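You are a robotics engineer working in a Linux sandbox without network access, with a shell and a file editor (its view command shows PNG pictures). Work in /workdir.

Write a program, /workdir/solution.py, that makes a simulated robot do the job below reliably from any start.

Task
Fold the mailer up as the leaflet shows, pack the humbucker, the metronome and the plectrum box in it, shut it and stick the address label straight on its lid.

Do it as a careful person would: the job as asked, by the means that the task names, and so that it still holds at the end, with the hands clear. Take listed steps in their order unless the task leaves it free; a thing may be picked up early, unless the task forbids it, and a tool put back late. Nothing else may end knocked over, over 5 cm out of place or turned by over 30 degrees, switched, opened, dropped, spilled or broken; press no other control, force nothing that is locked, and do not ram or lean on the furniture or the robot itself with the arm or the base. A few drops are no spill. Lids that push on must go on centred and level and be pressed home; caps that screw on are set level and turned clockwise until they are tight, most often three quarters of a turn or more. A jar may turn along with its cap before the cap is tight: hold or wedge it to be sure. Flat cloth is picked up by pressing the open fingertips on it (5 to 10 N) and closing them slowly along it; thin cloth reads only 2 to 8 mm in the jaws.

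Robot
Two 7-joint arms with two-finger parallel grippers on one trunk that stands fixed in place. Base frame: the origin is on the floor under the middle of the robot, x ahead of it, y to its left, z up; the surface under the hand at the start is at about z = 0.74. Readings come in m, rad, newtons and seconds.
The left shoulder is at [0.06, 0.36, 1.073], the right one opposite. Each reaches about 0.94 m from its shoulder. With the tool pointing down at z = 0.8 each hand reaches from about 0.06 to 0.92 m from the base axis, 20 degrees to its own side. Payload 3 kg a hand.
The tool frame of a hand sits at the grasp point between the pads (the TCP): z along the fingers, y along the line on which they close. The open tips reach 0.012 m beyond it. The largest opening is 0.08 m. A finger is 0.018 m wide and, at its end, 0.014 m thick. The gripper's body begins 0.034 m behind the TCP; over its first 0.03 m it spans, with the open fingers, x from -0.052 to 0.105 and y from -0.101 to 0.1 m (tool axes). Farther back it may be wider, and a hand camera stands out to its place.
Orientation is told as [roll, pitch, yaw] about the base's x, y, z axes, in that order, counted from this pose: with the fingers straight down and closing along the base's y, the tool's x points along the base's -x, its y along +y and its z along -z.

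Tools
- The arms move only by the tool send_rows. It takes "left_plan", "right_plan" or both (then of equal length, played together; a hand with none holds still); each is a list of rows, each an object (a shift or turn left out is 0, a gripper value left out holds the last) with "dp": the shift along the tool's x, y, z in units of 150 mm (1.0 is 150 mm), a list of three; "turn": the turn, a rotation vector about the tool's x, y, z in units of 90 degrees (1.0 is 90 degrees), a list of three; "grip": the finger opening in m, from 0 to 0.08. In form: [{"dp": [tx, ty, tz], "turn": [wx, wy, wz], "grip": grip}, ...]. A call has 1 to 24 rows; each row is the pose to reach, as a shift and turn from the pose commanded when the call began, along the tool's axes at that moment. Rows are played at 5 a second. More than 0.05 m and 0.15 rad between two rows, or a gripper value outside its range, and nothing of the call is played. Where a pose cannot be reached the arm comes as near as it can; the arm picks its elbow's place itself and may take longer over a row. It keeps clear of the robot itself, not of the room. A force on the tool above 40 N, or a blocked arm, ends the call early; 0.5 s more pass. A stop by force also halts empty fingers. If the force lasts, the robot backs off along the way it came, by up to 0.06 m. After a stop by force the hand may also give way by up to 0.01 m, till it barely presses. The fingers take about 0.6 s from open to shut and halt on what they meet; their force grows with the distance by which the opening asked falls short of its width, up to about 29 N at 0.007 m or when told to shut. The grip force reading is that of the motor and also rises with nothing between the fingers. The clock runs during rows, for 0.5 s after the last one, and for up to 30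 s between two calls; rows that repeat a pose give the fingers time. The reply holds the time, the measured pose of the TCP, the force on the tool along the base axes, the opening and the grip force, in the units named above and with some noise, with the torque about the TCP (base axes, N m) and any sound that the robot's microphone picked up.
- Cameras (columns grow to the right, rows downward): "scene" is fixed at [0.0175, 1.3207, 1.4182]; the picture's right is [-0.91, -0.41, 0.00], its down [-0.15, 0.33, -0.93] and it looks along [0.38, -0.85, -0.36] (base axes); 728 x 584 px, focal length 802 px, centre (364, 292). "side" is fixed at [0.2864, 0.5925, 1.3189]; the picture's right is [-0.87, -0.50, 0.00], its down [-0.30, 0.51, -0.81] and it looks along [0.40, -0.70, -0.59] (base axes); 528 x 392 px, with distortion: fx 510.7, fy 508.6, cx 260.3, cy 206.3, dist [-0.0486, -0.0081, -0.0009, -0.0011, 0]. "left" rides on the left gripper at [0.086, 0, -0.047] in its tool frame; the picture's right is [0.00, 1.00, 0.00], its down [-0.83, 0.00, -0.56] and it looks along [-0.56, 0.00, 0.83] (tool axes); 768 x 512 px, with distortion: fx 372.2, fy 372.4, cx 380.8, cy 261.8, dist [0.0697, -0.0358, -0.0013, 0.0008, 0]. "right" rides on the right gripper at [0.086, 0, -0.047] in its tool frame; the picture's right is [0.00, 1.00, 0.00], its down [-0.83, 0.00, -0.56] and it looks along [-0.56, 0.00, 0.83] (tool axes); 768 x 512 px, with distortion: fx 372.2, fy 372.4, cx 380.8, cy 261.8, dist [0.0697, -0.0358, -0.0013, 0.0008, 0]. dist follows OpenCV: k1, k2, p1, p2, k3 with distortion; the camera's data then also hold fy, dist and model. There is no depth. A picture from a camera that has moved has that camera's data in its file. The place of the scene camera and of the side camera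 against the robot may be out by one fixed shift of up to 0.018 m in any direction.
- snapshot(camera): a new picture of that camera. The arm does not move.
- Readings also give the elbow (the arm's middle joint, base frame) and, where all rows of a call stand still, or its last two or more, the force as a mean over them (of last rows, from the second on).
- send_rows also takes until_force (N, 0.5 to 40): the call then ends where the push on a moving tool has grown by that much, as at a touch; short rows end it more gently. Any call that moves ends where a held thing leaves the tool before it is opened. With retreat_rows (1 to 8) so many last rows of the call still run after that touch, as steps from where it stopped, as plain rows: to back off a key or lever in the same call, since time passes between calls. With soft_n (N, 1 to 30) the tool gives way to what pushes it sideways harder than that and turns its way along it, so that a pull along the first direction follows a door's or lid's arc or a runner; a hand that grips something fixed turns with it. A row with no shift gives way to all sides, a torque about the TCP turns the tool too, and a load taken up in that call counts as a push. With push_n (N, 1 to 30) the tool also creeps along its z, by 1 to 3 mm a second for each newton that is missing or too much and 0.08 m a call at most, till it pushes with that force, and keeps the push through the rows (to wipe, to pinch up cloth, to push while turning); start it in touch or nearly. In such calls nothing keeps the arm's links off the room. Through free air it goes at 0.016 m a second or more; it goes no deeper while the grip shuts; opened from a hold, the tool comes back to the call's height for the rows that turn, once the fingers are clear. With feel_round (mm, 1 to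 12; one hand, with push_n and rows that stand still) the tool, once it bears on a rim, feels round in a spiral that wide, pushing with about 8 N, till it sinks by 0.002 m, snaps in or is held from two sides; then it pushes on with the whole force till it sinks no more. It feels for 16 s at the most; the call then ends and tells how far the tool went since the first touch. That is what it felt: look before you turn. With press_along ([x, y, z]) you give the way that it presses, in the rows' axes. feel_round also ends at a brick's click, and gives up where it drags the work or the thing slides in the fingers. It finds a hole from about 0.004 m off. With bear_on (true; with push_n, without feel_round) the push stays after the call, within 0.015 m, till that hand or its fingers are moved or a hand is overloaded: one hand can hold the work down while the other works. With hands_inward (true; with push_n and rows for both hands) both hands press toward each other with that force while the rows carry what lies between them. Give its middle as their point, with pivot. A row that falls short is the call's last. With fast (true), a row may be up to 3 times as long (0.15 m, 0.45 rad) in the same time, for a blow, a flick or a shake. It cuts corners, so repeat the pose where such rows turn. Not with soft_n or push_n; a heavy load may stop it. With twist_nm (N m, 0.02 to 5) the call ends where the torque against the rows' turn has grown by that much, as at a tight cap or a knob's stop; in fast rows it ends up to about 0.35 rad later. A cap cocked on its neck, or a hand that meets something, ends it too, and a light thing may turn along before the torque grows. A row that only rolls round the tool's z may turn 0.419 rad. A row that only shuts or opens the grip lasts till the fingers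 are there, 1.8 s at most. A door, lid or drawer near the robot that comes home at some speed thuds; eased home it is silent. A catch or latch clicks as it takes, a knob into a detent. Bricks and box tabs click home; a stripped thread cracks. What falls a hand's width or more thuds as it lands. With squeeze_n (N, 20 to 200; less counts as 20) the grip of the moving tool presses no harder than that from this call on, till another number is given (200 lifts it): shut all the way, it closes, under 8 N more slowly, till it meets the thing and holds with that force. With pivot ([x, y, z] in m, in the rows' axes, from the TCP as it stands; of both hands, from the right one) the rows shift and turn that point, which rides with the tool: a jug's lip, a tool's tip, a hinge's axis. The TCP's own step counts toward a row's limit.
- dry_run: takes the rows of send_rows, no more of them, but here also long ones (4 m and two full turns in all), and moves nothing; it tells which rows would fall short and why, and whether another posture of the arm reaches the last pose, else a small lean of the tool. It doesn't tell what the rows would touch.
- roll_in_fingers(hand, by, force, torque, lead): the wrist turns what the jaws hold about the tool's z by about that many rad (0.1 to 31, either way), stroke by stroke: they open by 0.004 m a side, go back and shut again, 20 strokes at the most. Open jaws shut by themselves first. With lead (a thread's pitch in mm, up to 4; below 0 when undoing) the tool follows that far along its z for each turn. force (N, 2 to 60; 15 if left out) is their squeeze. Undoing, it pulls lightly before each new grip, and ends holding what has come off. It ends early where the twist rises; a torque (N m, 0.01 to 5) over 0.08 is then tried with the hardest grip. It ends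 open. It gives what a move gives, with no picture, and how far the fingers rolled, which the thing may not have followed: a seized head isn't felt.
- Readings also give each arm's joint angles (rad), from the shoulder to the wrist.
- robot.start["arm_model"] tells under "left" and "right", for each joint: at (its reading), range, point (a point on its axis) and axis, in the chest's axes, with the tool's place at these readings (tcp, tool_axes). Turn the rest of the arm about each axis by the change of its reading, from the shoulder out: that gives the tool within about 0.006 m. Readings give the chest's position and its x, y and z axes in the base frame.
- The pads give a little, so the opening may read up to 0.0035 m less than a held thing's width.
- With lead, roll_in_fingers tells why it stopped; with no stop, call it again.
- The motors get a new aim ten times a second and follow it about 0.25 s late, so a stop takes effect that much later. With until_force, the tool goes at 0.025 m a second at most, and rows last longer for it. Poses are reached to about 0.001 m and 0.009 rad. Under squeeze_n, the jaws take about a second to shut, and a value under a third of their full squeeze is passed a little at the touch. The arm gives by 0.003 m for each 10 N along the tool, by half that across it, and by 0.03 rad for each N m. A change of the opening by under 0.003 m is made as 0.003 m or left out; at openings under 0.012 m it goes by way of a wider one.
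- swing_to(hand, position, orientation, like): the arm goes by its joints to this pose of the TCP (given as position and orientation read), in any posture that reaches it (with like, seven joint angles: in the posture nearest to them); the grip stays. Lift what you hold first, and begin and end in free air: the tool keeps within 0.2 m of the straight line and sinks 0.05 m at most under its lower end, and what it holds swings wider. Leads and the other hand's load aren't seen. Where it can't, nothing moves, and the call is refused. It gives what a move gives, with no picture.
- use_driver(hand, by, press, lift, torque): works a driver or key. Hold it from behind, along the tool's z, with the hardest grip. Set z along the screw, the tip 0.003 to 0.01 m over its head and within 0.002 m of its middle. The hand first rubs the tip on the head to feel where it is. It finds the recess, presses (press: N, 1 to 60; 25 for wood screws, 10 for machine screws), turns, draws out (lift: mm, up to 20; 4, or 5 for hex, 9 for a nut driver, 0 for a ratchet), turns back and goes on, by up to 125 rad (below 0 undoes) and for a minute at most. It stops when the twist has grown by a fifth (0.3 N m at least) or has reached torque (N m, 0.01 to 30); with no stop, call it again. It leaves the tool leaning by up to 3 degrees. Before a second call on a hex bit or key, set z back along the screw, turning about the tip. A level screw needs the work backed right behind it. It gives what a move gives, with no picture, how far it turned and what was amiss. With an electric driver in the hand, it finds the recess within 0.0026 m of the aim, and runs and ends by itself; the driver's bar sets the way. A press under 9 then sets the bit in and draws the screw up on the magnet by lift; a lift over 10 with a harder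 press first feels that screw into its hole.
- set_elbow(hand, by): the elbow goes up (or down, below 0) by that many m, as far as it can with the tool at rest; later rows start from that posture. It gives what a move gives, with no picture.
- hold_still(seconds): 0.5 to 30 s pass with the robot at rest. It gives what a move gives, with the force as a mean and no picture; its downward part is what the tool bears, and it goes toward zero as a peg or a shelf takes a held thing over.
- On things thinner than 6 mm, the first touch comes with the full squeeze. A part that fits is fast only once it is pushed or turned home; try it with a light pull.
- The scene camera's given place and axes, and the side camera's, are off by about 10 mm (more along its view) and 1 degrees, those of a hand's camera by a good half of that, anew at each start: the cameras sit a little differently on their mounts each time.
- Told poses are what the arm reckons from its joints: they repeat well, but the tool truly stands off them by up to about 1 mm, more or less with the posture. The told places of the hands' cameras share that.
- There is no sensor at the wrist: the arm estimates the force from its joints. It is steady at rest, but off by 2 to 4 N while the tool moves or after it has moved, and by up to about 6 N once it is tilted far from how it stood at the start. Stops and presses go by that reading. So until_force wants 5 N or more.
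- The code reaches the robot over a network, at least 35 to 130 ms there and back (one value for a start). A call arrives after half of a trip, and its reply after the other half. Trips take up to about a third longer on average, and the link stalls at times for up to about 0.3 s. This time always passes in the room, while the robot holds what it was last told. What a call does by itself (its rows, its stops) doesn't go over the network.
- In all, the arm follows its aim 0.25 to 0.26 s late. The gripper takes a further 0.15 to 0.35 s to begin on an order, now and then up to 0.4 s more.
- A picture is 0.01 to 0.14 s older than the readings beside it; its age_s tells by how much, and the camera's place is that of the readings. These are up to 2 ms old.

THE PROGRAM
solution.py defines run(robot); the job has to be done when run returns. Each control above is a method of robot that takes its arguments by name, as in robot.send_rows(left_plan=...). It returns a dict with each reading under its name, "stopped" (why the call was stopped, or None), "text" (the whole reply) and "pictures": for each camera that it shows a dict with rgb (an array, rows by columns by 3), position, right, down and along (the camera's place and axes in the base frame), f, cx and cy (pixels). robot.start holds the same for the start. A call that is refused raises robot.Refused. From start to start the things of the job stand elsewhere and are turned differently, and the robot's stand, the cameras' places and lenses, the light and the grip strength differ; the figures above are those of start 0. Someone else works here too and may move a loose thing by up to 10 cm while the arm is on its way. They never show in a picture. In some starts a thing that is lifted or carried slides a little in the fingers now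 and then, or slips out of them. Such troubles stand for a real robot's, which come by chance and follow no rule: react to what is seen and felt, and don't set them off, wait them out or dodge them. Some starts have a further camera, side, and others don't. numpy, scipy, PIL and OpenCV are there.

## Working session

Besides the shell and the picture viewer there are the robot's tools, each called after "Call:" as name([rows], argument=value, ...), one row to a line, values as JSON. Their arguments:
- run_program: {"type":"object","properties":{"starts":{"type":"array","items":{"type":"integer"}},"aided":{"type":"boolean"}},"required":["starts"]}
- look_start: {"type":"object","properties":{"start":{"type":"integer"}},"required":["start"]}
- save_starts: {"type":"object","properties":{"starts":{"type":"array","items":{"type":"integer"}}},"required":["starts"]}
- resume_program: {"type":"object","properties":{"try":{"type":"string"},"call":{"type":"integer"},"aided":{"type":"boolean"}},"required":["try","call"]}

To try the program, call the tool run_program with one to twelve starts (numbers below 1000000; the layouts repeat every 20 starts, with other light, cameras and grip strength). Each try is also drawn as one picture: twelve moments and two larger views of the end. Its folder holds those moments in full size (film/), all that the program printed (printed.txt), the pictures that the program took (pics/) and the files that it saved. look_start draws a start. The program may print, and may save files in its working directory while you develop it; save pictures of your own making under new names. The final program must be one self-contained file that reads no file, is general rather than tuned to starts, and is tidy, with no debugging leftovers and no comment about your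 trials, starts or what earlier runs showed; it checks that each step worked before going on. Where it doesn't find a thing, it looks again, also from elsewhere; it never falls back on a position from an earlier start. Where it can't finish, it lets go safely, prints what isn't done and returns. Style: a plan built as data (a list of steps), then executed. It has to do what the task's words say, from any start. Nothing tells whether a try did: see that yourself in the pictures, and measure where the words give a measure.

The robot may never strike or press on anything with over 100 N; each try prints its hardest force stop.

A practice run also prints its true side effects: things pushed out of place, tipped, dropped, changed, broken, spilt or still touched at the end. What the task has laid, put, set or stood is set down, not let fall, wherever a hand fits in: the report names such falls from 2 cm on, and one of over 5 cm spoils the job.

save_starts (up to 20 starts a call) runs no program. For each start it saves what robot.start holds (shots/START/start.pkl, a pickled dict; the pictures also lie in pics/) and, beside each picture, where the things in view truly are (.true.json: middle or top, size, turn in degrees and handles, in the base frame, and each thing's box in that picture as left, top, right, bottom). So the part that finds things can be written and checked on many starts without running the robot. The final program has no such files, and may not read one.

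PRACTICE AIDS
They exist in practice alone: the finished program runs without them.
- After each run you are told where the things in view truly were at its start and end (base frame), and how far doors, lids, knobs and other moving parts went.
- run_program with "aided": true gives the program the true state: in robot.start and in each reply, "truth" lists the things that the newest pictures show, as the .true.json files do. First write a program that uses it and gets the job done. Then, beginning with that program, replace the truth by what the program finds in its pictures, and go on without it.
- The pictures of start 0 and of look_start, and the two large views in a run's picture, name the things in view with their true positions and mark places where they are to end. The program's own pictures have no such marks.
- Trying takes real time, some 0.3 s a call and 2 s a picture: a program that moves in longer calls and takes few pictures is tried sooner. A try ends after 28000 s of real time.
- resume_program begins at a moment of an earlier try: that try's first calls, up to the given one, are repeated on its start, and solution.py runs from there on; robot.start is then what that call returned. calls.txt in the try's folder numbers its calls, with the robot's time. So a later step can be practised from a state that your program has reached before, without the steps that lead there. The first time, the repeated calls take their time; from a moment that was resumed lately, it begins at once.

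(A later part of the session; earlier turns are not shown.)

```bash
cd /workdir; cat src/g_fold.py src/j_plan.py src/x_dev.py
```

```text
# ---------------------------------------------------------------- front and back walls
# Card springs back to about 0.6 of its fold, so each crease is folded well past square and held there.

def bear(arms, hand, above, force, height, drag=(0, 0, 0)):
    """Keep pressing the mailer down; above gives the hand's pose at a height over its touch."""
    low = above(-5)._replace(p=above(-5).p + drag)
    arms.go(hand, above(height), above(4))
    arms.go(hand, above(0), low, step=3)
    arms.go(hand, low, low, low, push_n=force, bear_on=True, press_along=(-low.R[2]).tolist())


def unbear(arms, hand, above, height):
    arms.go(hand, above(20))
    arms.wait(0.5)
    arms.sync(hand)
    arms.go(hand, above(height))


def on_floor(box):
    return lambda z: box.at((-52, -4, CARD + z), -90, 22, 90, x=-9, grip=78)


def beside_lid(box, point):
    return box.at(point, -80, 55, 10, y=-40, grip=80)


def under_lid(box, angle, u=64):
    """One finger under the lid while lid and back wall stand at that angle."""
    return beside_lid(box, (u, *((51.5, HINGE) + 170 * unit(angle) + 13 * unit(angle - 90))))


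def raise_back_wall(job):
    """Tip the blank over the table's edge, get a finger under the lid, and lift it."""
    arms, box = job.arms, job.box()
    arm_length = 96 - (box.point(-50, 0, 0)[0] - job.edge)

    def lever(z):
        return box.at((-50, -96, CARD + z), -90, x=-9, grip=30)

    arms.both({"left": [lever(60), lever(4)], "right": [beside_lid(box, (140, 140, 170)), beside_lid(box, (108, 218, 130))]})
    arms.go("left", lever(-arm_length * math.tan(math.radians(15)) - 1.5), step=2)
    arms.go("right", beside_lid(box, (108, 218, 34)), beside_lid(box, (62, 218, 34)), under_lid(box, 17))
    arms.go("left", lever(0), lever(3), lever(50))
    bear(arms, "left", on_floor(box), 28, 55, (-2, 0, 0))
    arms.go("right", *[under_lid(box, a) for a in (28, 37, 46, 54, 63, 72, 50, 35, 22)],
            under_lid(box, 22, 104), beside_lid(box, (150, 180, 170)))
    unbear(arms, "left", on_floor(box), 120)
    job.angles["back wall"] = 25


def behind_front_wall(box, angle, gap=0):
    """The fingertip that pushes the front wall to that angle: first under its edge, then on its face."""
    along_wall, normal = unit(angle), unit(angle - 90)
    out, z = HINGE * normal + (53 * along_wall + 14 * unit(242) if angle < 62 else 39 * along_wall)
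    return at_front(box, (30, -51.5 - out - gap, HINGE + z))


def at_front(box, point):
    return box.at(point, 90, 28, -90, x=9, y=-47, grip=80)


def fold_front_wall(job):
    arms, box = job.arms, job.box()
    way_in = [at_front(box, point) for point in ((160, -90, 130), (85, -100, 90), (35, -118, 40))]
    way_in[0].p[0] = max(way_in[0].p[0], 380)
    bear(arms, "left", on_floor(box), 28, 120)
    arms.swing("right", way_in[0], "lean back")
    arms.go("right", *way_in[1:], behind_front_wall(box, -4, 14),
            *[behind_front_wall(box, a) for a in np.linspace(-4, 143, 16)])
    arms.wait(10)
    arms.go("right", *[behind_front_wall(box, a) for a in (124, 105, 87, 68)], behind_front_wall(box, 68, 25), *way_in[::-1])
    arms.swing("right", station(box))
    unbear(arms, "left", on_floor(box), 120)
    job.angles.update({"front wall": 80, "floor": job.angles["back wall"]})     # the lid's weight rocks it back


def fold_back_wall(job):
    arms, box = job.arms, job.box()
    start = np.clip(job.angles["back wall"] - 14, 17, 76)

    def on_side_wall(z):
        return box.at((-183, 0, CARD + z), 180, 10, 180, x=9, grip=68)

    arms.swing("left", on_side_wall(130), "lean out")
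    bear(arms, "left", on_side_wall, 28, 70)
    arms.go("right", beside_lid(box, (130, 180, 170)), under_lid(box, start, 104),
            *[under_lid(box, a) for a in np.linspace(start, 152, 16)])
    arms.wait(25)
    arms.go("right", *[under_lid(box, a) for a in np.linspace(143, 78, 8)], under_lid(box, 78, 104),
            beside_lid(box, (170, 130, 220)))
    unbear(arms, "left", on_side_wall, 140)
    job.angles.update({"back wall": 82, "lid": 9})
    job.angles.pop("floor", 0)


# ---------------------------------------------------------------- ears and side walls

def on_front_wall(end, wall=90, grip=None, back=0, down=0):
    """The other hand pinching the front wall, which stands at that angle."""
    pose = end.at((-63, -51.5, 32.4 - down), 180, 22, 180, grip=grip, back=back)
    return swivel(pose, end.point(0, -51.5, HINGE), end.axes[:, 0], 90 - wall)


def take_front_wall(arms, end, wall):
    """Come down in front of the lid's reach, take the front wall and stand it upright."""
    wall = min(wall, 88)
    above = [on_front_wall(end, wall, 46, back) for back in (90, 12)]
    above = [pose._replace(p=pose.p - 10 * end.axes[:, 1]) for pose in above]
    arms.swing(end.other, raised(above[0], 70), "lean out")
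    arms.go(end.other, *above, on_front_wall(end, wall, 30, 2))
    arms.pinch(end.other, "the front wall")
    arms.go(end.other, on_front_wall(end))


def leave_front_wall(arms, end, wall):
    arms.go(end.other, on_front_wall(end))
    arms.grip(end.other, 30)
    arms.go(end.other, on_front_wall(end, wall), on_front_wall(end, wall, back=90),
            raised(on_front_wall(end, wall, back=90), 50))
    arms.swing(end.other, station(end.seen_from(-end.side)))


def slide(job, side, site):
    """Slide the pinched mailer to a site; the free hand goes along above it."""
    start, job.place = job.box(side), job.sites[site]
    end = job.box(side)
    job.arms.both({end.other: [on_front_wall(start, down=-1), on_front_wall(end, down=-1), on_front_wall(end)],
                   end.hand: [job.arms.aim[end.hand], station(end)]}, step=15)
    return end


def fold_front_ear(arms, end):
    def behind(angle, gap=0, z=27):
        normal = unit(angle - 90)
        point = (95, -51.5) + 31 * unit(angle) + normal * (HINGE + gap + np.abs(normal) @ (7, 9))
        return end.at((*point, z), -90, y=47, grip=80)

    arms.go(end.hand, behind(0, 8, 90), behind(0, 8), *map(behind, np.linspace(0, 148, 10)))
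    arms.wait(3)
    arms.go(end.hand, behind(124), behind(99), behind(75), behind(75, 6, 90))


# By the ear's angle: the camera's bearing, the lean along u and against v, the opening, and the
# fingertip's place along the ear, up the wall and off the ear.
BACK_EAR = [(0, 0, 36, 0, 80, 40, 26, 14), (30, -15, 38, 14, 80, 38, 26, 12), (55, -50, 34, 27, 60, 37, 28, 10),
            (75, -78, 26, 29, 20, 36, 29, 8), (100, -90, 21, 28, 10, 36, 29, 8), (150, -90, 19, 29, 10, 36, 29, 10)]


def fold_back_ear(arms, end, wall):
    up, inward, outward = vec(0, *unit(wall)), vec(0, *unit(wall + 90)), vec(1, 0, 0)

    def behind(angle, shift=(0, 0, 0), back=0):
        camera, lean_u, lean_v, grip, out, height, off = blend(BACK_EAR, angle)
        c, s = unit(angle)
        point = (95, 51.5, HINGE) + (outward * c + inward * s) * out + up * height + (outward * s - inward * c) * off
        return end.at(point + shift, camera, math.hypot(lean_u, lean_v), bearing((lean_u, -lean_v)),
                      y=grip / 2 + 7, grip=grip, back=back)

    arms.swing(end.hand, behind(0, (35, 0, 90)))
    arms.go(end.hand, behind(0, (35, 10, 0)), behind(0, (0, 10, 0)),
            *map(behind, (15, 30, 45, 63, 82, 100, 115, 130, 145)))
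    arms.wait(6)
    arms.go(end.hand, behind(100), behind(85), behind(85, (15, 0, 0)), behind(85, (15, 0, 0), 70))
    arms.swing(end.hand, end.at((200, -20, 130), -90, 10, grip=0))


# The way of the fingertip that rolls a side wall over: u, z, the hand's lean and its opening.
ROLL = [(209, 16, 26, 0), (198, 27, 32, 0), (182, 41, 39, 0), (165, 56, 45, 0), (147, 69, 48, 10),
        (130, 77, 50, 45), (116, 76, 50, 60), (100, 74, 50, 55), (84, 74, 47, 48), (71, 74, 45, 42),
        (62, 60, 25, 42), (63, 45, 10, 38), (70, 30, 0, 30), (80, 22, 0, 20)]
TUCK_IN = [(72, 22), (68, 15), (76, 16), (80, 18), (84, 20), (88, 22), (91, 23)]


def rolling(end, u, z, lean, grip):
    return end.at((u, np.interp(lean, (5, 25), (-20, -28)), z), -90, lean, y=grip / 2, grip=grip)


def astride(end, palm, grip, lean=0, out=0):
    """A finger on each side of the double wall, with the palm at that height."""
    pose = end.at((99.7 - max(grip, 9.7) / 2 + out, -20, palm - 46), -90, grip=grip)
    return swivel(pose, end.point(95, 0, 35), end.axes[:, 1], -end.side * lean)


def roll_side_wall(arms, end, first):
    """Tip the mailer to get a finger under the side wall, and roll that up, over and down."""
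    heel, angle = (212, 6) if first else (100, 9)
    tipped = swivel(on_front_wall(end, 85), end.point(-heel, 0, 0), end.axes[:, 1], -end.side * angle)
    path = [rolling(end, *row) for row in ROLL]
    outside = rolling(end, ROLL[0][0] + 25, *ROLL[0][1:])
    arms.both({end.other: [tipped], end.hand: [raised(outside, 80)]})
    arms.go(end.hand, outside)
    arms.both({end.other: [tipped, on_front_wall(end), on_front_wall(end, down=5)], end.hand: path[:2]}, step=8)
    for pose in path[2:]:
        arms.go(end.hand, pose, step=12)


def press_home(arms, end, *presses):
    """Press the double wall with the palm until its tab clicks into the floor."""
    clicks = arms.clicks
    for press in presses:
        if arms.clicks == clicks:
            arms.go(end.hand, *[astride(end, *press)] * 3, step=3)


def square_up(arms, end):
    """Stand the back wall upright, keep it so by clamping its ear, and stand the front wall upright."""
    far = end.seen_from(-end.side)
    arms.go(end.hand, astride(end, 63, 16), astride(end, 56, 16), step=3)
    leave_front_wall(arms, end, 80)
    arms.go(end.other, beside_lid(far, (150, 150, 190)), under_lid(far, 62, 110), under_lid(far, 62, 40), under_lid(far, 76, 40))
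    arms.go(end.other, under_lid(far, 100, 40), step=10)
    arms.go(end.hand, *[astride(end, 56, 0)] * 2, step=3)
    arms.go(end.hand, *[astride(end, 52, 0, 2)] * 2, step=3)
    arms.go(end.other, under_lid(far, 76, 40), under_lid(far, 76, 110), station(far))
    take_front_wall(arms, end, 82)
    arms.go(end.other, on_front_wall(end, 92), on_front_wall(end, 92, down=2))


def fold_end(job, side):
    """Fold in both ears of one end and roll its side wall over them until the tab clicks."""
    arms, first = job.arms, not job.latched
    take_front_wall(arms, job.box(side), job.angles["front wall"])
    end = slide(job, side, job.box(side).hand)
    arms.go(end.other, on_front_wall(end, down=5))
    if end.hand + " back ear" not in job.angles:
        fold_front_ear(arms, end)
        fold_back_ear(arms, end, min(job.angles["back wall"], 87))
        job.angles.update({end.hand + " front ear": 90, end.hand + " back ear": 90})
    roll_side_wall(arms, end, first)
    clicks = arms.clicks
    if first:
        square_up(arms, end)
    else:
        arms.go(end.hand, *[rolling(end, u, z, 0, 105 - u) for u, z in TUCK_IN], step=3)
        arms.go(end.hand, astride(end, 69, 11), astride(end, 55, 11), step=3)
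    if arms.clicks == clicks:
        press_home(arms, end, (51, 12), (51, 0), (50, 12), (50, 0, 3), (49, 13), (49, 0, -2), (48, 12))
    if arms.clicks > clicks:
        job.latched.add(side)
        job.angles.update({"front wall": 88, "back wall": 87, **dict.fromkeys(side_wall(end.hand), 90)})
    arms.go(end.hand, astride(end, 60, 12), astride(end, 60, 30, out=8), astride(end, 115, 30, out=8),
            astride(end, 160, 30, out=60))
    arms.swing(end.hand, station(end))
    if len(job.latched) == 2:
        end = slide(job, side, "packing")
    leave_front_wall(arms, end, 87)


def side_wall(hand):
    return [f"{hand} {part}" for part in ("outer wall", "wall top", "inner wall")]


# ---------------------------------------------------------------- the plan

# What the step is for, how it is done, the creases that it changes, and how to tell that it worked.
Step = namedtuple("Step", "aim action arguments creases done")


def stands(crease, angle):
    return lambda job: job.angles.get(crease, 0) >= angle


PLAN = [
    Step("find the things", survey, (), None, lambda job: bool(job.sites)),
    Step("make room", make_room, (), None, room_is_made),
    Step("lay out the blank", lay_out_blank, (), None, blank_is_laid_out),
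    Step("raise the back wall", raise_back_wall, (), ["back wall"], stands("back wall", 22)),
    Step("fold the front wall", fold_front_wall, (), ["floor", "front wall"], stands("front wall", 68)),
    Step("fold the back wall", fold_back_wall, (), ["back wall"], stands("back wall", 70)),
    Step("fold and lock the left end", fold_end, (-1,), side_wall("left"), lambda job: -1 in job.latched),
    Step("fold and lock the right end", fold_end, (1,), side_wall("right"), lambda job: 1 in job.latched),
    Step("pack the metronome", pack, ("metronome", -41), ["lid"], lambda job: "metronome" in job.packed),
    Step("pack the plectrum box", pack, ("plectrum box", 41), ["lid"], lambda job: "plectrum box" in job.packed),
    Step("pack the humbucker", pack, ("humbucker", 0), ["lid"], lambda job: "humbucker" in job.packed),
    Step("fold the lid's left wing", fold_wing, (-1,), ["lid", "left lid wing"], stands("left lid wing", 70)),
    Step("fold the lid's right wing", fold_wing, (1,), ["lid", "right lid wing"], stands("right lid wing", 70)),
    Step("crease the tuck flap", crease_tuck_flap, (), ["lid", "tuck flap"], stands("tuck flap", 16)),
    Step("fold the tuck flap", fold_tuck_flap, (), ["lid", "tuck flap"], stands("tuck flap", 38)),
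    Step("shut the lid", shut_lid, (), ["lid", "tuck flap"], stands("lid", 84)),
    Step("lay the label on the lid", stick_label, (), None, lambda job: find_label_on_lid(job) is not None),
    Step("press the label on straight", press_label, (), None, lambda job: job.labelled),
]


def carry_out(job, step):
    """Try a step up to three times. Tells whether it worked."""
    for _ in range(3):
        try:
            step.action(job, *step.arguments)
        except Trouble as trouble:
            print(f"Trouble while trying to {step.aim}: {trouble}")
            job.back_off()
        if step.creases is not None:
            job.look(*step.creases)
        if step.done(job):
            return True
    return False


def run(robot):
    job, steps = Job(robot), list(PLAN)
    try:
        while steps and carry_out(job, steps[0]):
            del steps[0]
    except Trouble as trouble:
        print("Giving up:", trouble)
    print("Not done: " + ", ".join(step.aim for step in steps) if steps else "The mailer is packed, shut and labelled.")

# ================= development hooks
import pickle, time, os, traceback
np.set_printoptions(precision=1, suppress=True, linewidth=200)
CANDIDATES = [("063_start1", 10), ("063_start5", 5)]   # (folder, step)
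RESUME = None
LAST = 99
TRUTH = {}; CALLS = [0]; LOG = []
_call = Arms.call
def call(self, control, **a):
    CALLS[0] += 1
    reply = _call(self, control, **a)
    for t in reply.get("truth") or []: TRUTH[t["name"]] = t
    note = reply["stopped"] or ""
    if "click" in reply["text"] or "thud" in reply["text"]: note += " " + re.search(r"heard.*", reply["text"]).group(0)
    if "out of reach" in reply["text"]: note += " " + " / ".join(l for l in reply["text"].split("\n") if "reach" in l)[:400]
    who = "/".join(f.name for f in traceback.extract_stack()[:-1] if f.name not in ("_run_module_as_main", "_run_code", "both", "go", "run", "carry_out", "<module>", "<lambda>"))[-60:]
    if note and "as much as" not in note: print(f"   [{CALLS[0]}] {who}: {note}")
    r = self.reading
    with open("trace.txt", "a") as f:
        f.write(f"{CALLS[0]} {control} {who} t={r['time']} " + " ".join(f"{h[0].upper()} p{vec(*r[h+'_position'])*1000} F{vec(*r[h+'_ft_force'])} w{r[h+'_gripper_width']*1000:.1f} q{np.round(r[h+'_joint angles'],2).tolist()}" for h in HANDS) + f" {note}\n")
    return reply
Arms.call = call
def tp(name):
    t = TRUTH.get(name); return None if t is None else vec(t["centre"][0]*1000, t["centre"][1]*1000, t.get("yaw", 0))
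short = lambda k: "".join(w[0] for w in k.split())
def report(job):
    if job.place is None: return
    m = tp("mailer"); s = f"   mailer {job.place}" + (f" err {job.place - m}" if m is not None else "")
    s += " " + " ".join(f"{short(k)}{v:.0f}/{TRUTH.get('mailer ' + k, {}).get('now', float('nan')):.0f}" for k, v in job.angles.items())
    print(s + " | " + " ".join(f"{short(k[7:])}/{t['now']:.0f}" for k, t in TRUTH.items() if k[:7] == "mailer " and k[7:] not in job.angles and t.get("now", 0) > 3))
def report_items(job):
    print("   " + " ".join(f"{k[:4]} {p} true {tp(k)}" for k, p in [*job.items.items(), ("address label", job.label)]))
_label_in_hand = label_in_hand
def label_in_hand(job, spot):
    try: out = _label_in_hand(job, spot); print("   label in hand", out, "meant", vec(spot.x, spot.y, spot.yaw)); return out
    finally: print("   true label", {k: v for k, v in TRUTH.get("address label", {}).items() if k in ("centre", "yaw", "tilt", "foot_top_z")})
_find_label_on_lid = find_label_on_lid
def find_label_on_lid(job):
    out = _find_label_on_lid(job); print("   label on lid", out, {k: v for k, v in TRUTH.get("address label", {}).items() if k in ("centre", "yaw", "tilt", "foot_top_z")}); return out
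_fit_mailer = fit_mailer
def fit_mailer(*a):
    out = _fit_mailer(*a); print(f"   share {out[2]:.2f}") if out[2] < .86 else 0; return out
_carry_out = carry_out
def carry_out(job, step):
    i = next(i for i, s in enumerate(PLAN) if s is step)
    if RESUME and i < RESUME[1] or i > LAST: return i <= LAST
    if RESUME and i == RESUME[1]:
        state, CALLS[0] = pickle.load(open(f"/workdir/runs/{RESUME[0]}/state{i}.pkl", "rb"))
        for k, v in state.items():
            if k == "cameras": v = {h: Camera.__new__(Camera) for h in v}; [v[h].__dict__.update(state[k][h]) for h in v]
            if k in ("room", "bulky") and v is not None: v = Room(v)
            setattr(job, k, v)
        CALLS[0] += 1
        if RESUME == ("063_start1", 10): job.packed.discard("humbucker"); job.items["humbucker"] = vec(589.8, 349.7, 15.7)
    state = {k: v for k, v in job.__dict__.items() if k != "arms"}
    state.update(cameras={h: c.__dict__ for h, c in job.cameras.items()}, room=job.room and job.room.blocked, bulky=job.bulky and job.bulky.blocked)
    pickle.dump((state, CALLS[0]), open(f"state{i}.pkl", "wb"))
    print(f"== {i} {step.aim} (call {CALLS[0]}, t {job.arms.reading['time']:.0f})")
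    try:
        return _carry_out(job, step)
    finally:
        report(job)
        if step.action in (survey, make_room, pack, stick_label, press_label): report_items(job)
        if step.action is survey: print("   edge", job.edge, job.sites, [c.error for c in job.cameras.values()])
_run = run
def run(robot):
    global RESUME
    if robot.start["time"] > 1:
        def off(c):
            n = pickle.load(open(f"/workdir/runs/{c[0]}/state{c[1]}.pkl", "rb"))[1]
            line = next(l for l in open(f"/workdir/runs/{c[0]}/trace.txt") if l.startswith(f"{n} "))
            return abs(float(re.search(r"t=([\d.]+)", line).group(1)) - robot.start["time"])
        RESUME = min(CANDIDATES, key=off); print("resuming", RESUME, off(RESUME))
        model = pickle.load(open("/workdir/shots/1/start.pkl", "rb"))["arm_model"]
        fresh = robot.hold_still(seconds=0.5); robot.start.update(fresh, arm_model=model)
    try: _run(robot)
    except Exception: print(traceback.format_exc())
    print(" " * 3000)
```

```bash
cd /workdir; cat src/h_pack.py
```

```text
# ---------------------------------------------------------------- packing

def in_box(box, u, v, z, grip=None):
    return box.at((u, v, z), -90, grip=grip)


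def spread(arms, box):
    """Push the items on both sides outward, to make room for the fingers between them."""
    arms.go("left", in_box(box, 0, -30, 130, 0), in_box(box, 0, -30, 90), in_box(box, 0, -3, 40), in_box(box, 0, -3, 13))
    arms.go("left", *[in_box(box, 0, -3, 13, grip) for grip in (12, 22, 30, 35, 39, 39, 33)])
    arms.go("left", in_box(box, 0, -3, 40), in_box(box, 0, -30, 90))


def gather(arms, box):
    """Draw the items on both sides inward with the fingertips on their tops, out of the way of the lid's wings."""
    arms.go("left", in_box(box, 0, -5, 32, 80), in_box(box, 0, -5, 25))
    arms.go("left", in_box(box, 0, -5, 14), step=2, until_force=7)
    arms.go("left", *[arms.aim["left"]._replace(grip=grip) for grip in (*range(76, 47, -4), 48, 48)])
    arms.go("left", in_box(box, 0, -5, 32))


def pack(job, name, u):
    """Carry an item low to the mailer, lift it over the side wall and set it down at u."""
    arms, box = job.arms, job.box()
    arms.travel("left", in_box(box, -200, -30, 200))
    if not u:
        spread(arms, box)
    arms.go("left", in_box(box, -260, -30, 200), step=45)
    pick(job, name, 8.5)
    way = low_way(job, job.items[name], vec(*box.point(-240, -21.5, 0)[:2], box.yaw + 90), 8.5)
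    way += [in_box(box, -170, -30, 36), in_box(box, -150, -30, 79), in_box(box, u, -30, 79), in_box(box, u, -5, 72)]
    carry(job, name, way[1:])
    arms.go("left", in_box(box, u, -5, 12.2), step=5, until_force=8)
    if box.local(arms.aim["left"].p)[2] > TIP + 22:
        arms.go("left", *way[::-1])
        put_down(job, name, way[0])
        raise Trouble(f"the {name} does not go in")
    arms.grip("left", arms.opening("left") + 6)
    arms.go("left", in_box(box, u, -5, 32))
    if not u:
        gather(arms, box)
    arms.go("left", in_box(box, u, -30, 79))
    job.items[name] = vec(*box.point(u, 3.5, 0)[:2], box.yaw + 90)
    if lies_at(job.views_from({"left": in_box(box, 0, -50, 170, 80)}), name, job.items[name]):
        job.packed.add(name)


# ---------------------------------------------------------------- wings, tuck flap and lid

LID_BACK = -4                   # pressed down through a lid that leans back, the box cannot rock backwards


def with_lid(box, pose, lid):
    """A pose at the upright lid, turned along with it as it shuts by that angle."""
    return swivel(pose, box.point(0, 51.5, TOP - 1.3), box.axes[:, 0], lid)


def on_tuck_flap(end, lid, grip=None, back=0, down=0):
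    return with_lid(end, end.at((4, 51.5, 172 - down), 180, 28, 180, grip=grip, back=back), lid)


def behind_wing(end, angle, gap=0, out=33, height=57):
    stance = (-68, 62, -24)
    normal = vec(*unit(90 - angle), 0)
    x, y, z = end.at((0, 0, 0), *stance).R.T @ end.axes @ (normal * (end.side, 1, 1))
    finger = 9 * abs(x) + 14 * abs(y) + max(18 * z, 0)
    point = vec(*((87, 51.5) + out * unit(-angle)), TOP - HINGE + height)
    return with_lid(end, end.at(point + normal * (HINGE + gap + finger), *stance, grip=0), LID_BACK)


def fold_wing(job, side):
    """One hand holds the lid by its tuck flap and presses the box down; the other folds the wing."""
    arms, end, lid = job.arms, job.box(side), job.angles["lid"]
    low = on_tuck_flap(end, LID_BACK, down=4)
    arms.go(end.hand, station(end), step=45)
    arms.swing(end.other, on_tuck_flap(end, lid, 50, 80), "lean out")
    arms.go(end.other, on_tuck_flap(end, lid))
    arms.pinch(end.other, "the tuck flap")
    arms.go(end.other, on_tuck_flap(end, lid / 2), on_tuck_flap(end, 2), step=8)
    arms.go(end.other, on_tuck_flap(end, 2, down=4), low, step=2)
    arms.go(end.other, *[low] * 8, push_n=20, bear_on=True, press_along=(-low.R[2]).tolist())
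    arms.swing(end.hand, end.at((190, 70, 170), -68, 62, -24, grip=0), "lean out")
    arms.go(end.hand, behind_wing(end, 0, 12, 45, 90), behind_wing(end, 0, 12),
            *[behind_wing(end, a) for a in np.linspace(7, 164, 17)])
    arms.wait(6)
    arms.go(end.hand, *[behind_wing(end, a) for a in (148, 132, 116, 98, 80)], behind_wing(end, 80, 20),
            behind_wing(end, 80, 50, height=120))
    arms.swing(end.hand, station(end))
    arms.go(end.other, *[on_tuck_flap(end, LID_BACK, 30, down=-12)] * 3)
    arms.sync(end.other)
    arms.go(end.other, on_tuck_flap(end, 2, 40, 10, -12), on_tuck_flap(end, 2, 40, 80))
    arms.swing(end.other, station(end.seen_from(-side)))
    job.angles.update({end.hand + " lid wing": 94, "lid": 2})


def on_lid(lid, length, out=0):
    """The point (v, z) that far along the lid and off its middle plane, the lid shut by that angle."""
    return (51.5, TOP - 1.3) + length * unit(90 + lid) + out * unit(lid)


def on_tuck(lid, tuck, length, out=0):
    return on_lid(lid, 99.7) + length * unit(90 + lid + tuck) + out * unit(lid + tuck)


def fork(box, point, lean, grip, finger=0, u=0):
    """Closing across the lid. Finger 1 aims the pad of the rear finger, -1 that of the front one."""
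    return box.at((u, *point), 0, lean, -90, y=-finger * grip / 2, grip=grip)


def ridge(box, lid, tuck, on_flap, on_top, gap):
    """One fingertip on the tuck flap and the other on the lid."""
    front, rear = on_tuck(lid, tuck, on_flap, HINGE), on_lid(lid, on_top, HINGE + gap)
    return fork(box, front, bearing(rear - front), np.linalg.norm(rear - front), -1)


@contextmanager
def held_down(job):
    """Meanwhile the left hand presses the box down by its left wall."""
    arms, box = job.arms, job.box()

    def on_wall(z):
        return box.at((-95.5 - 0.7 * max(z - 4, 0), 0, TOP + z), 0, 76, 180, x=-9, grip=68)

    arms.go("left", box.at((-260, 0, 230), 0), step=45)
    arms.swing("left", box.at((-230, 0, 200), 0, 76, 180, grip=68), "lean out")
    bear(arms, "left", on_wall, 22, 50)
    yield arms, box
    unbear(arms, "left", on_wall, 60)
    arms.go("left", box.at((-230, 0, 200), 0, 76, 180))
    arms.swing("left", station(job.box(-1)))


def crease_tuck_flap(job):
    """Pinch the flap and turn it forward, as far as the hand can lean."""
    def pinching(lid, tuck, down):
        return fork(box, on_tuck(lid, tuck, 2) - (0, down), lid + tuck, 0)

    lid, tuck = job.angles["lid"], job.angles.get("tuck flap", 0)
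    with held_down(job) as (arms, box):
        arms.go("right", fork(box, (0, 260), 0, 50, u=190),
                *[fork(box, on_tuck(lid, tuck, up), lid + tuck, 50) for up in (86, 4)], step=45)
        arms.pinch("right", "the tuck flap")
        arms.go("right", *[pinching(min(a / 2, 9), a, 2.5) for a in np.linspace(tuck, 51, 8)])
        arms.wait(2)
        arms.go("right", pinching(6, 38, 1), pinching(2.5, 26, 1))
        arms.go("right", *[fork(box, on_tuck(2, 28, 4), 30, 30)] * 3, fork(box, on_tuck(2, 28, 62), 30, 30),
                fork(box, (0, 250), 0, 30))
    job.angles.update({"lid": 3, "tuck flap": 26})


def fold_tuck_flap(job):
    """Press the creased flap's edge down with the shut fingertips."""
    def on_edge(lid, tuck, up):
        return fork(box, on_tuck(lid, tuck, 46) + (0, HINGE + up + 14 * max(0, math.tan(math.radians(tuck - 90)))), 0, 0)

    lid, tuck = job.angles["lid"], job.angles["tuck flap"]
    with held_down(job) as (arms, box):
        arms.go("right", fork(box, (0, 250), 0, 0, u=190), on_edge(lid, tuck, 45), on_edge(lid, tuck, 10))
        arms.go("right", on_edge(lid, tuck, -4), step=4)
        arms.go("right", *[on_edge(*angles, -4) for angles in np.linspace((lid, tuck), (1, 50), 7)[1:]])
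        arms.go("right", *[on_edge(1, a, np.interp(a, (50, 90), (-4, -1))) for a in np.linspace(50, 100, 7)[1:]])
        arms.go("right", on_edge(1, 80, 0), on_edge(1, 60, 0), on_edge(1, 50, 10), fork(box, (20, 240), 0, 0))
    job.angles.update({"lid": 2, "tuck flap": 50})


# Tucking in: the angles of lid and flap, the fingertips' places on flap and lid, and the rear one's gap.
TUCKING = [(52, 56, 29, 86, 0), (52, 80, 29, 76, 3), (53, 100, 29, 68, 4), (55, 118, 29, 64, 4),
           (60, 118, 29, 64, 4), (66, 117, 29, 64, 4), (70, 115, 28, 66, 3), (73, 110, 25, 68, 0),
           (77, 100, 20, 70, 0), (80, 85, 15, 72, 0)]


def shut_lid(job):
    """Push the lid half shut, squeeze the flap under it, lead that in behind the front wall and press the lid home."""
    with held_down(job) as (arms, box):
        arms.go("right", fork(box, (66, 230), 0, 80, 1, u=150), fork(box, (66, 220), 0, 80, 1), fork(box, (66, 146), 0, 80, 1))
        if arms.go("right", *[fork(box, on_lid(a, 88, HINGE), -a / 2, 80, 1) for a in np.linspace(0, 52, 7)], until_force=14):
            raise Trouble("a wing of the lid is caught on the side wall")
        arms.go("right", *[fork(box, on_lid(52, 88, HINGE), -26, 42, 1)] * 3)
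        for row in TUCKING:
            arms.go("right", ridge(box, *row), step=6)
        for lid, length, lean in ((82, 73, 6), (88, 76, 0), (91, 80, 0)):
            arms.go("right", fork(box, on_lid(lid, length, HINGE), lean, 60, 1), step=5)
        arms.wait(5)
        arms.go("right", fork(box, (-28, 70), 0, 60, 1), fork(box, (-28, 130), 0, 60, 1), fork(box, (0, 210), 0, 60), step=10)
    job.angles.update({"back wall": 90, "lid": 90, "tuck flap": 90, "left lid wing": 90, "right lid wing": 90})
```

```bash
cd /workdir; cat src/c_model.py src/i_label.py
```

```text
# ---------------------------------------------------------------- the things of the job

CARD = 2.8                      # thickness of the card
HINGE = CARD / 2                # height of the creases in the flat blank
TOP = 55.6                      # height of the folded box
# For each item: its length and width, the colour that tells it, how far that colour spreads round its
# middle, and the block that shows against the table (the humbucker's sides mirror the table).
Item = namedtuple("Item", "length width colour mark shown")
ITEMS = {
    "humbucker": Item(84, 38, "silver", (36, 8), (68.5, 37, 17, 18)),
    "metronome": Item(64, 40, "green", (8, 8), (62.5, 39, 0, 16)),
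    "plectrum box": Item(50, 38, "red", (42, 30), (50, 38, 0, 17)),
}
LABEL = (80, 60)
FEEDER_TOP = 76.0


def oblong(u0, u1, v0, v1):
    return [(u0, v0), (u1, v0), (u1, v1), (u0, v1)]


def prism(outline, z0, z1):
    return np.array([(u, v, z) for z in (z0, z1) for u, v in outline], float)


def mailer_panels():
    """For each panel of the blank: its parent, a point on its crease, the crease's axis, its corners."""
    tuck = [(82, 204.1)] + [tuple((60, 228.3) + 22 * unit(a)) for a in range(0, 91, 15)]
    ear = [(95, 55), (138, 55), (142.2, 59), (142.2, 86.9), (117.5, 101.3), (95, 102.6)]
    wing = [(87, 106), (97, 110), (107, 116.5), (117.5, 128), (124.5, 139), (130, 150), (130, 182.2), (87, 197.5)]
    panels = {
        "floor": (None, (0, 51.5), (-1, 0), oblong(-98.3, 98.3, -51.5, 51.5)),
        "front wall": ("floor", (0, -51.5), (-1, 0), oblong(-95, 95, -104.5, -51.5)),
        "back wall": ("floor", (0, 51.5), (1, 0), oblong(-95, 95, 51.5, 104.4)),
        "lid": ("back wall", (0, 104.4), (1, 0), oblong(-87, 87, 104.4, 204.1)),
        "tuck flap": ("lid", (0, 204.1), (1, 0), tuck + [(-u, v) for u, v in tuck]),
    }
    for side, hand in zip((-1, 1), HANDS):
        for name, parent, crease, outline in (
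                ("front ear", "front wall", 95, [(u, -v) for u, v in ear]),
                ("back ear", "back wall", 95, ear),
                ("lid wing", "lid", 87, wing),
                ("outer wall", "floor", 98.3, oblong(98.3, 151.1, -52.8, 52.8)),
                ("wall top", hand + " outer wall", 151.1, oblong(151.1, 158, -48.7, 48.7)),
                ("inner wall", hand + " wall top", 158, [(158, -48.7), (209, -45.4), (209, 45.4), (158, 48.7)])):
            panels[f"{hand} {name}"] = (parent, (side * crease, 0), (0, -side), [(side * u, v) for u, v in outline])
    return {name: (parent, vec(*point, HINGE), vec(*axis, 0), prism(outline, 0, CARD))
            for name, (parent, point, axis, outline) in panels.items()}


PANELS = mailer_panels()
SPRINGY = ("floor", "front wall", "back wall", "lid", "tuck flap", "left lid wing", "right lid wing")


def folded(angles):
    """The mailer's panels as solids in its own frame, with its creases at these angles."""
    moves, solids = {None: (np.eye(3), np.zeros(3))}, []
    for name, (parent, point, axis, corners) in PANELS.items():
        R, shift = moves[parent]
        Q = turn(axis, angles.get(name, 0))
        R, shift = moves[name] = R @ Q, shift + R @ (point - Q @ point)
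        solids.append(corners @ R.T + shift)
    return solids


def block(length, width, z0, z1):
    return prism(oblong(-length / 2, length / 2, -width / 2, width / 2), z0, z1)


def morph(mask, operation, size):
    return cv2.morphologyEx(np.uint8(mask), operation, np.ones((size, size), np.uint8)) > 0


def fringe(solids, margin, z=0, count=40):
    """Points at height z round the solids' footprint, that far outside it (inside, below 0)."""
    canvas = np.zeros((800, 800), np.uint8)
    for solid in solids:
        cv2.fillConvexPoly(canvas, cv2.convexHull(np.int32(solid[:, :2] + 400.5)), 1)
    canvas = np.uint8(morph(canvas, cv2.MORPH_CLOSE, 7))
    disc = cv2.getStructuringElement(cv2.MORPH_ELLIPSE, (2 * abs(margin) + 1,) * 2)
    canvas = (cv2.dilate if margin > 0 else cv2.erode)(canvas, disc)
    line = max(cv2.findContours(canvas, cv2.RETR_EXTERNAL, cv2.CHAIN_APPROX_NONE)[0], key=len)[:, 0] - 400
    return np.insert(line[np.linspace(0, len(line), count, endpoint=False).astype(int)] * 1.0, 2, z, 1)


def placed(points, x, y, yaw):
    return points @ spin(yaw).T + (x, y, TABLE_Z)


def mailer_at(place, angles):
    return [placed(solid, *place) for solid in folded(angles)]


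FEEDER = prism(oblong(-62, 62, -8, 112), 0, FEEDER_TOP)           # in the frame of the label that it holds out
HAND = fringe([block(64, 202, 0, 0), prism(oblong(-52, 105, -20, 20), 0, 0)], 1, count=60)   # seen from above


# ---------------------------------------------------------------- the label

GRIPPED = -31                   # where along the label's free edge the fingers take it
STICK_AT = (17, 0)              # where the leaflet shows the label on the lid


def on_label(label, bend, angle, grip=0, gap=0, back=0, pitch=None):
    """The lower pad under the label's free part, which rises at that angle from its bend (v, z).

    The hand also leans in sideways, which keeps the wrist away from the shoulder.
    """
    edge = (GRIPPED, *(bend + 20 * unit(180 - angle) - (gap, 0)))
    pose = label.at(edge, 0, 90 - (pitch or angle), -90, y=grip / 2, back=back - 12, grip=grip)
    return swivel(pose, label.point(*edge), pose.R[:, 1], 30)


def beside_feeder(feeder, height, grip):
    pose = on_label(feeder, (0, height), 90, grip)
    return pose._replace(p=vec(max(pose.p[0], 500), pose.p[1] + 60, pose.p[2]))


def sight_label(job):
    job.arms.swing("right", beside_feeder(Frame(*job.label), 170, 80), "lean in")
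    for height, reach in ((170, 130), (270, 200)):
        job.arms.go("right", beside_feeder(Frame(*job.label), height, 80))
        job.arms.wait(0.5)
        place = find_feeder([job.view("right")], job.label, (reach, reach, 45))
        if place is not None:
            job.label = place
            return Frame(*place)
    raise Trouble("the label is not in sight")


def peel_label(job):
    """Bend the label's free part up with one pad, pinch it, and roll the label off the feeder."""
    arms, feeder = job.arms, sight_label(job)

    def bent(angle, grip=80, gap=0, back=0):    # any steeper than 72, and the open upper finger would meet the feeder
        return on_label(feeder, (-10, FEEDER_TOP - 0.5), angle, grip, gap, back, max(angle, 72))

    arms.go("right", beside_feeder(feeder, 130, 80), bent(-20, 80, 5, 35), bent(-20, 80, 5))
    arms.go("right", *map(bent, np.linspace(0, 72, 10)), step=4)
    arms.go("right", *[bent(np.interp(grip, (0, 50), (90, 72)), grip) for grip in (*range(75, 10, -5), 0, 0, 0, 0)])
    rolled = [swivel(bent(90, 0), feeder.point(-13, 0, FEEDER_TOP), feeder.axes[:, 1], angle) for angle in range(2, 22, 2)]
    arms.go("right", *rolled, raised(rolled[-1], 8), step=2.5)
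    arms.go("right", on_label(feeder, (15, FEEDER_TOP + 50), 90), step=5)
    arms.go("right", beside_feeder(feeder, 170, 0))


def label_in_hand(job, spot):
    """Where the label lies that the right hand holds with its far part flat on the lid."""
    job.arms.wait(0.5)
    solid = prism(oblong(-40, 40, -10, 30), TOP, TOP + 0.5)
    place, share = fit([job.view("right")], lambda place: [placed(solid, *place)], (spot.x, spot.y, spot.yaw),
                       (10, 10, 15), "white", "not white", (45, 24, 12, 6, 4))
    if share < 0.3:
        raise Trouble("the label is not in the fingers")
    return place


def lay_label(job):
    """Lay the label's far part flat on the lid, press it on with the upper finger, and draw the lower one away."""
    arms, box = job.arms, job.box()
    target = spot = Frame(*box.point(*STICK_AT, 0)[:2], box.yaw)

    def laying(slope, pitch, grip=0):
        return on_label(spot, (30, TOP + 1) + 40 * unit(180 - slope), pitch, grip)

    arms.travel("left", job.box(-1).at((380, 0, 280), 0, grip=80))
    arms.go("right", raised(laying(45, 90), 90))
    for last in (False, False, True):
        way = [raised(laying(45, 45), 25), *[laying(slope, 90 - slope) for slope in range(45, -1, -5)]]
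        arms.go("right", *way, step=6)
        x, y, yaw = label_in_hand(job, spot) - (spot.x, spot.y, spot.yaw)
        spot_wanted = Frame(*(target.origin - spin(-yaw) @ (x, y, 0))[:2], target.yaw - yaw)
        if last or abs(spot_wanted.yaw - spot.yaw) < 2.5 and np.linalg.norm(spot_wanted.origin - spot.origin) < 6:
            break
        arms.go("right", *way[::-1], step=6)
        spot = spot_wanted
    arms.go("right", *[laying(0, 90, grip) for grip in (4, 8, 12, 16, 20, 20)])
    arms.go("right", *[laying(0, pitch, 20) for pitch in (92, 94, 96, 98, 100, 102, 104, 106, 106, 106)])
    pressed = arms.aim["right"]
    arms.go("right", *[Pose(pressed.p + pressed.R[:, 1] * (grip - 20) / 2, pressed.R, grip) for grip in range(24, 60, 4)])
    arms.go("right", raised(arms.aim["right"], 20), step=4)
    arms.go("right", raised(arms.aim["right"], 110))


def find_label_on_lid(job):
    views = job.views_from({"right": in_box(job.box(), 17, 20, 210, 80)})
    return find_label(views, job.place, (60, 30, 45), TOP)


def press_label(job):
    """Dab the whole label down with the shut fingertips, and see that it lies straight."""
    arms, place = job.arms, find_label_on_lid(job)
    if place is None:
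        raise Trouble("the label is not on the lid")
    label = Frame(*place)
    arms.go("right", in_box(label, 0, 20, TOP + 60, 0))
    for v in (20, 0, -20):
        for u in (0, -26, 26):
            arms.go("right", in_box(label, u, v, TOP + 12), in_box(label, u, v, TOP + 2))
            arms.go("right", in_box(label, u, v, TOP - 5), step=2, until_force=9)
            arms.go("right", in_box(label, u, v, TOP + 12))
    place = find_label_on_lid(job)
    job.labelled = place is not None and abs(wrap(place[2] - job.place[2], 180)) < 5
    arms.go("right", station(job.box()))


def stick_label(job):
    peel_label(job)
    lay_label(job)
```

```bash
cd /workdir; cat src/d_eyes.py
```

```text
# ---------------------------------------------------------------- seeing

MOUNT_SLACK = (8, 8, 12, 1, 1, 1)     # how far a camera's place and turn may be off


def warmth(rgb):
    """The picture's red against blue, red against green, and brightness."""
    red, green, blue = cv2.split(cv2.GaussianBlur(rgb.astype(np.float32), (0, 0), 0.8) + 8)
    return np.log(red / blue), np.log(red / green), (red + green + blue) / 3


class Camera:
    """What is known of a hand's camera: the table's colour in it, and how its mount is off."""

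    def __init__(self, picture):
        hue, flush, level = warmth(picture["rgb"])
        table = (level > 45) & (hue < np.quantile(hue[level > 45], 0.25))
        self.hue, self.flush = np.median(hue[table]), np.median(flush[table])
        self.error = np.zeros(len(MOUNT_SLACK))


class View:
    """A picture, with its pixels sorted by colour."""

    def __init__(self, camera, picture, opening):
        self.camera, self.picture = camera, picture
        self.place = vec(*picture["position"]) * 1000
        self.axes = np.array([picture[axis] for axis in ("right", "down", "along")], float).T
        self.rgb = cv2.GaussianBlur(picture["rgb"].astype(np.float32), (0, 0), 0.8)
        hue, flush, level = warmth(picture["rgb"])
        hue, flush = hue - camera.hue, flush - camera.flush
        level = level / np.median(level[(hue < 0.2) & (level > 45)].tolist() or 100)
        table, red = (hue < 0.2) & (level > 0.36) & (level < 1.55), flush > 0.75
        card = (hue > 0.7) & ~red
        grey = ~(table | card | red)
        green = np.uint8(grey & (level > 0.7) & (flush - 0.55 * hue < -0.05))
        green = cv2.dilate(cv2.erode(green, np.ones((3, 3), np.uint8)), np.ones((17, 17), np.uint8)) > 0
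        white = grey & (level > 1.3)
        mailer = card | morph(card, cv2.MORPH_DILATE, 13) & morph(table, cv2.MORPH_DILATE, 13) & ~table & (level < 0.7)
        colours = {"table": table, "card": card, "mailer": mailer, "not mailer": ~mailer, "ground": table | card, "thing": grey | red,
                   "red": red, "green": green, "not green": ~green, "silver": grey & (level > 0.8) & ~green,
                   "dark": grey & (level < 0.9), "white": white, "not white": ~white}
        clear = self.without_fingers(opening)
        self.colours = {name: (mask & clear).astype(np.float32) for name, mask in colours.items()}
        self.colours["seen"] = clear.astype(np.float32)

    def without_fingers(self, opening):
        mask = np.ones(self.rgb.shape[:2], np.uint8)
        lens = vec(86, 0, -47)
        axes = np.array([(0, 1, 0), (-0.83, 0, -0.56), (-0.56, 0, 0.83)])
        for side in (-1, 1):
            finger = [(x, side * (opening / 2 + y), z) for x in (-11, 12)
                      for y, z in ((-2, 13), (15, 13), (-2, -8), (8, -25), (27, -25))]
            pixels = self.project(self.place + (finger - lens) @ axes.T @ self.axes.T)
            cv2.fillConvexPoly(mask, cv2.convexHull(pixels.astype(np.int32)), 0)
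        return mask > 0

    def project(self, points):
        error, picture = self.camera.error, self.picture
        q = (points - self.place - self.axes @ error[:3]) @ (self.axes @ turn(error[3:]))
        depth = np.maximum(q[..., 2], 1)
        x, y = q[..., 0] / depth, q[..., 1] / depth
        k1, k2, p1, p2, k3 = picture.get("dist", (0,) * 5)
        r2 = np.minimum(x * x + y * y, 1.8)
        gain = 1 + r2 * (k1 + r2 * (k2 + r2 * k3))
        x, y = (x * gain + 2 * p1 * x * y + p2 * (r2 + 2 * x * x) * (r2 < 1.8),
                y * gain + 2 * p2 * x * y + p1 * (r2 + 2 * y * y) * (r2 < 1.8))
        pixels = np.stack([picture["f"] * x + picture["cx"], picture.get("fy", picture["f"]) * y + picture["cy"]], -1)
        return np.clip(pixels, -9000, 9000)

    def read(self, colour, points):
        """How much of that colour each of the points shows."""
        return sample(self.colours[colour], self.project(points))

    def cover(self, solids):
        """How much more card than background the solids cover."""
        mask = np.zeros(self.rgb.shape[:2], np.uint8)
        for solid in solids:
            cv2.fillConvexPoly(mask, cv2.convexHull(np.int32(self.project(solid))), 1)
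        card, table, seen = (cv2.mean(self.colours[name], mask)[0] for name in ("card", "table", "seen"))
        return cv2.countNonZero(mask) * (1.5 * card - 0.5 * table - 0.5 * seen)

    def outline(self, solids):
        """Points on the solids' silhouette, each as two corners, a share between them and a normal."""
        corners = self.project(np.vstack(solids)).astype(np.float32)
        ahead = (np.vstack(solids) - self.place) @ self.axes[:, 2] > 40
        covered, rows, first = np.zeros(self.rgb.shape[:2], np.uint8), [], 0
        for solid in solids:
            own = np.arange(first, first + len(solid))
            first += len(solid)
            if not ahead[own].all():
                continue
            hull = own[cv2.convexHull(corners[own], returnPoints=False)[:, 0]]
            cv2.fillConvexPoly(covered, np.int32(corners[hull] * 16), 1, shift=4)
            for a, b in zip(hull, np.roll(hull, -1)):
                dx, dy = corners[b] - corners[a]
                length = math.hypot(dx, dy)
                count = min(int(length / 5), 60)
                rows += [(a, b, (i + 0.5) / count, dy / length, -dx / length) for i in range(count)]
        rows = np.array(rows).reshape(-1, 5)
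        pixels = self.project(along(np.vstack(solids), rows))
        free = sample(covered, pixels[:, None] + rows[:, None, 3:] * [[2], [4]]).max(1, initial=0) == 0
        return rows[free & (sample(self.colours["seen"], pixels) > 0.5)]

    def edges(self, solids, inside, outside, reach):
        """The silhouette's points that have an edge between the two colours near, and those edges."""
        rows = self.outline(solids)
        start = self.project(along(np.vstack(solids), rows))
        offsets = np.arange(-reach - 3, reach + 4)
        line = start[:, None] + rows[:, None, 3:] * offsets[:, None]
        gate = sample(self.colours[inside], line)[:, :-6] * sample(self.colours[outside], line)[:, 6:] > 0.5
        shade = sample(self.rgb, line)
        slope = np.abs(shade[:, 2:] - shade[:, :-2]).sum(-1)
        best = (gate * slope[:, 2:-2] * (1 - 0.5 * np.abs(offsets[3:-3]) / reach)).argmax(1)
        near = best[:, None] + np.arange(1, 4)
        weights = np.take_along_axis(slope, near, 1) ** 2 + 1e-6
        shift = (offsets[1:-1][near] * weights).sum(1) / weights.sum(1)
        found = gate.any(1)
        return rows[found], (start + rows[:, 3:] * shift[:, None])[found]


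def sample(image, pixels):
    if not pixels.size:
        return np.zeros(pixels.shape[:-1] + image.shape[2:])
    grid = pixels.reshape(len(pixels), -1, 2).astype(np.float32)
    return cv2.remap(image, grid, None, cv2.INTER_LINEAR).reshape(pixels.shape[:-1] + image.shape[2:])


def along(corners, rows):
    a, b = corners[rows[:, 0].astype(int)], corners[rows[:, 1].astype(int)]
    return a + (b - a) * rows[:, 2:3]


def scores(views, probes, places):
    """For each place (x, y, yaw) of a thing, how well the probes show their colours.

    A probe is a colour and the points, in the thing's own frame, that should have it.
    """
    score = np.ones(len(places))
    for yaw in np.unique(places[:, 2]):
        chosen = places[:, 2] == yaw
        for colour, points in probes:
            points = placed(points, 0, 0, yaw) + places[chosen, None] * (1, 1, 0)
            pixels = [view.project(points) for view in views]
            hits, seen = (sum(sample(view.colours[name], p) for view, p in zip(views, pixels))
                          for name in (colour, "seen"))
            score[chosen] *= ((hits + 0.003) / (seen + 0.01)).mean(1)
    return score


def grid(centre, reach, step):
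    axes = [c + s * np.arange(-int(r / s), int(r / s) + 1) for c, r, s in zip(centre, reach, step)]
    return np.stack(np.meshgrid(*axes), -1).reshape(-1, 3).astype(float)


def locate(views, probes, centre, reach, step):
    """The best place within reach of centre, and its score: search coarsely, then round the best few."""
    places, step = grid(centre, reach, step), vec(*step)
    for count in (20, 3):
        best = places[np.argsort(-scores(views, probes, places))[:count]]
        step = step / 2.5
        places = np.vstack([grid(place, step * 1.5, step) for place in best])
    score = scores(views, probes, places)
    return places[score.argmax()], score.max()


def fit(views, shape, guess, slack, inside, outside="table", reaches=(9, 6, 4, 3, 3)):
    """Adjust the values that shape turns into solids until their silhouette lies on the pictures' edges.

    Gives the values and the share of the silhouette that lies on an edge.
    """
    values = guess = vec(*guess)
    for reach in reaches:
        solids = shape(values)
        matches = [view.edges(solids, inside, outside, reach) for view in views]

        def gaps(values):
            corners = np.vstack(shape(values))
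            return np.concatenate([((view.project(along(corners, rows)) - edges) * rows[:, 3:]).sum(1)
                                   for view, (rows, edges) in zip(views, matches)])

        def misfit(values):
            gap = gaps(values)
            return np.append(0.3 * gap / (1 + (3 * gap / reach) ** 2) ** 0.375, (values - guess) / slack)

        values = least_squares(misfit, values, x_scale=slack, max_nfev=12).x
    solids = shape(values)
    return values, np.sum(np.abs(gaps(values)) < 2) / max(sum(len(view.outline(solids)) for view in views), 1)


def find_mailer(views, centre, reach, angles):
    solids = folded(angles)
    faces = np.vstack([solid.mean(0) + 0.7 * (solid[::3] - solid.mean(0)) for solid in solids])
    probes = [("card", fringe(solids, -10) if not angles else faces), ("not mailer", fringe(solids, 10))]
    return locate(views, probes, centre, reach, (18, 18, 9))[0]


def find_angles(views, place, angles, names):
    """The crease angles, with those named chosen anew from their whole range."""
    angles, tried = dict(angles), np.arange(0, 101, 4.0)
    for name in names:
        cover = [sum(view.cover(mailer_at(place, {**angles, name: a})) for view in views) for a in tried]
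        angles[name] = tried[np.argmax(cover - 4 * np.abs(tried - angles.get(name, 0)))]
    return angles


def fit_mailer(views, place, angles, changed):
    """The mailer's place and crease angles near those given, and how well they fit."""
    names = [name for name in angles if name in SPRINGY or name in changed]
    values, share = fit(views, lambda values: mailer_at(values[:3], {**angles, **dict(zip(names, values[3:]))}),
                        (*place, *map(angles.get, names)), (8, 8, 3) + (4,) * len(names), "mailer", "not mailer",
                        (16, 10, 6, 4, 3))
    return values[:3], {**angles, **dict(zip(names, values[3:]))}, share


def calibrate(views, cameras, place):
    """Find how the cameras are off from their pictures of the flat blank. Gives its place and the fit."""
    def shape(values):
        for camera, error in zip(cameras, values[3:].reshape(2, -1)):
            camera.error = error
        return mailer_at(values[:3], {})

    values, share = fit(views, shape, (*place, *np.zeros(12)), (20, 20, 10) + MOUNT_SLACK * 2, "card", "table",
                        (24, 16, 10, 6, 4, 3))
    return values[:3], share


def lies_at(views, name, place):
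    """Whether something of the item's size lies close to that place."""
    return locate(views, [("thing", fringe([block(*ITEMS[name].shown)], -8, 19, 16))], place, (10, 10, 0), (5, 5, 5))[1] > 0.5


def find_item(views, name, centre, reach):
    """The item's place if it shows within reach of centre, else None."""
    item = ITEMS[name]
    solid = block(*item.shown)
    probes = [("thing", fringe([solid], -4, 16, 16)), ("ground", fringe([solid], 14, 10, 16)),
              (item.colour, block(*item.mark, 17, 17)[:4])]
    if item.colour != "green":
        probes.append(("not green", fringe([solid], -12, 17, 12)))
    place, score = locate(views, probes, (*centre, 0), (*reach, 89), (10, 10, 20))
    place, share = max((fit(views, lambda place: [placed(solid, *place)], place + (0, 0, yaw), (15, 15, 25),
                            "thing", "ground") for yaw in (0, 90)), key=lambda result: result[1])
    return place if score > 0.5 and share > 0.55 else None


def find_label(views, centre, reach, z, behind=()):
    """The place of the label lying at height z if it shows within reach of centre, else None."""
    solid = block(*LABEL, z - 0.2, z)
    probes = [("white", fringe([solid], -4, z, 16)), ("not white", fringe([solid], 10, z, 16)), *behind]
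    place, score = locate(views, probes, centre, reach, (10, 10, 15))
    place, share = fit(views, lambda place: [placed(solid, *place)], place, (15, 15, 25), "white", "not white")
    return place if score > 0.45 and share > 0.55 else None


def find_edge(views):
    """How far ahead the table begins. Only cameras above the table see its edge without its side."""
    x, y = np.meshgrid(np.arange(150, 560, 0.5), np.arange(-420, 420, 10.0))
    points = np.stack([x, y, np.full_like(x, TABLE_Z)], -1)
    starts = []
    for view in views:
        table, other = view.read("table", points) > 0.5, view.read("seen", points) - view.read("ground", points) > 0.5
        for on, off in zip(table, other):
            i = np.argmax(np.convolve(on, np.ones(30))[29:] == 30)
            if i > 20 and off[i - 20:i - 4].all() and x[0, i] < view.place[0] - 20:
                starts.append(x[0, i])
    if len(starts) < 10:
        raise Trouble("the table's edge is not in sight")
    starts = vec(*starts)
    near = np.abs(starts[:, None] - starts) < 4
    return np.median(starts[near[near.sum(1).argmax()]])
```

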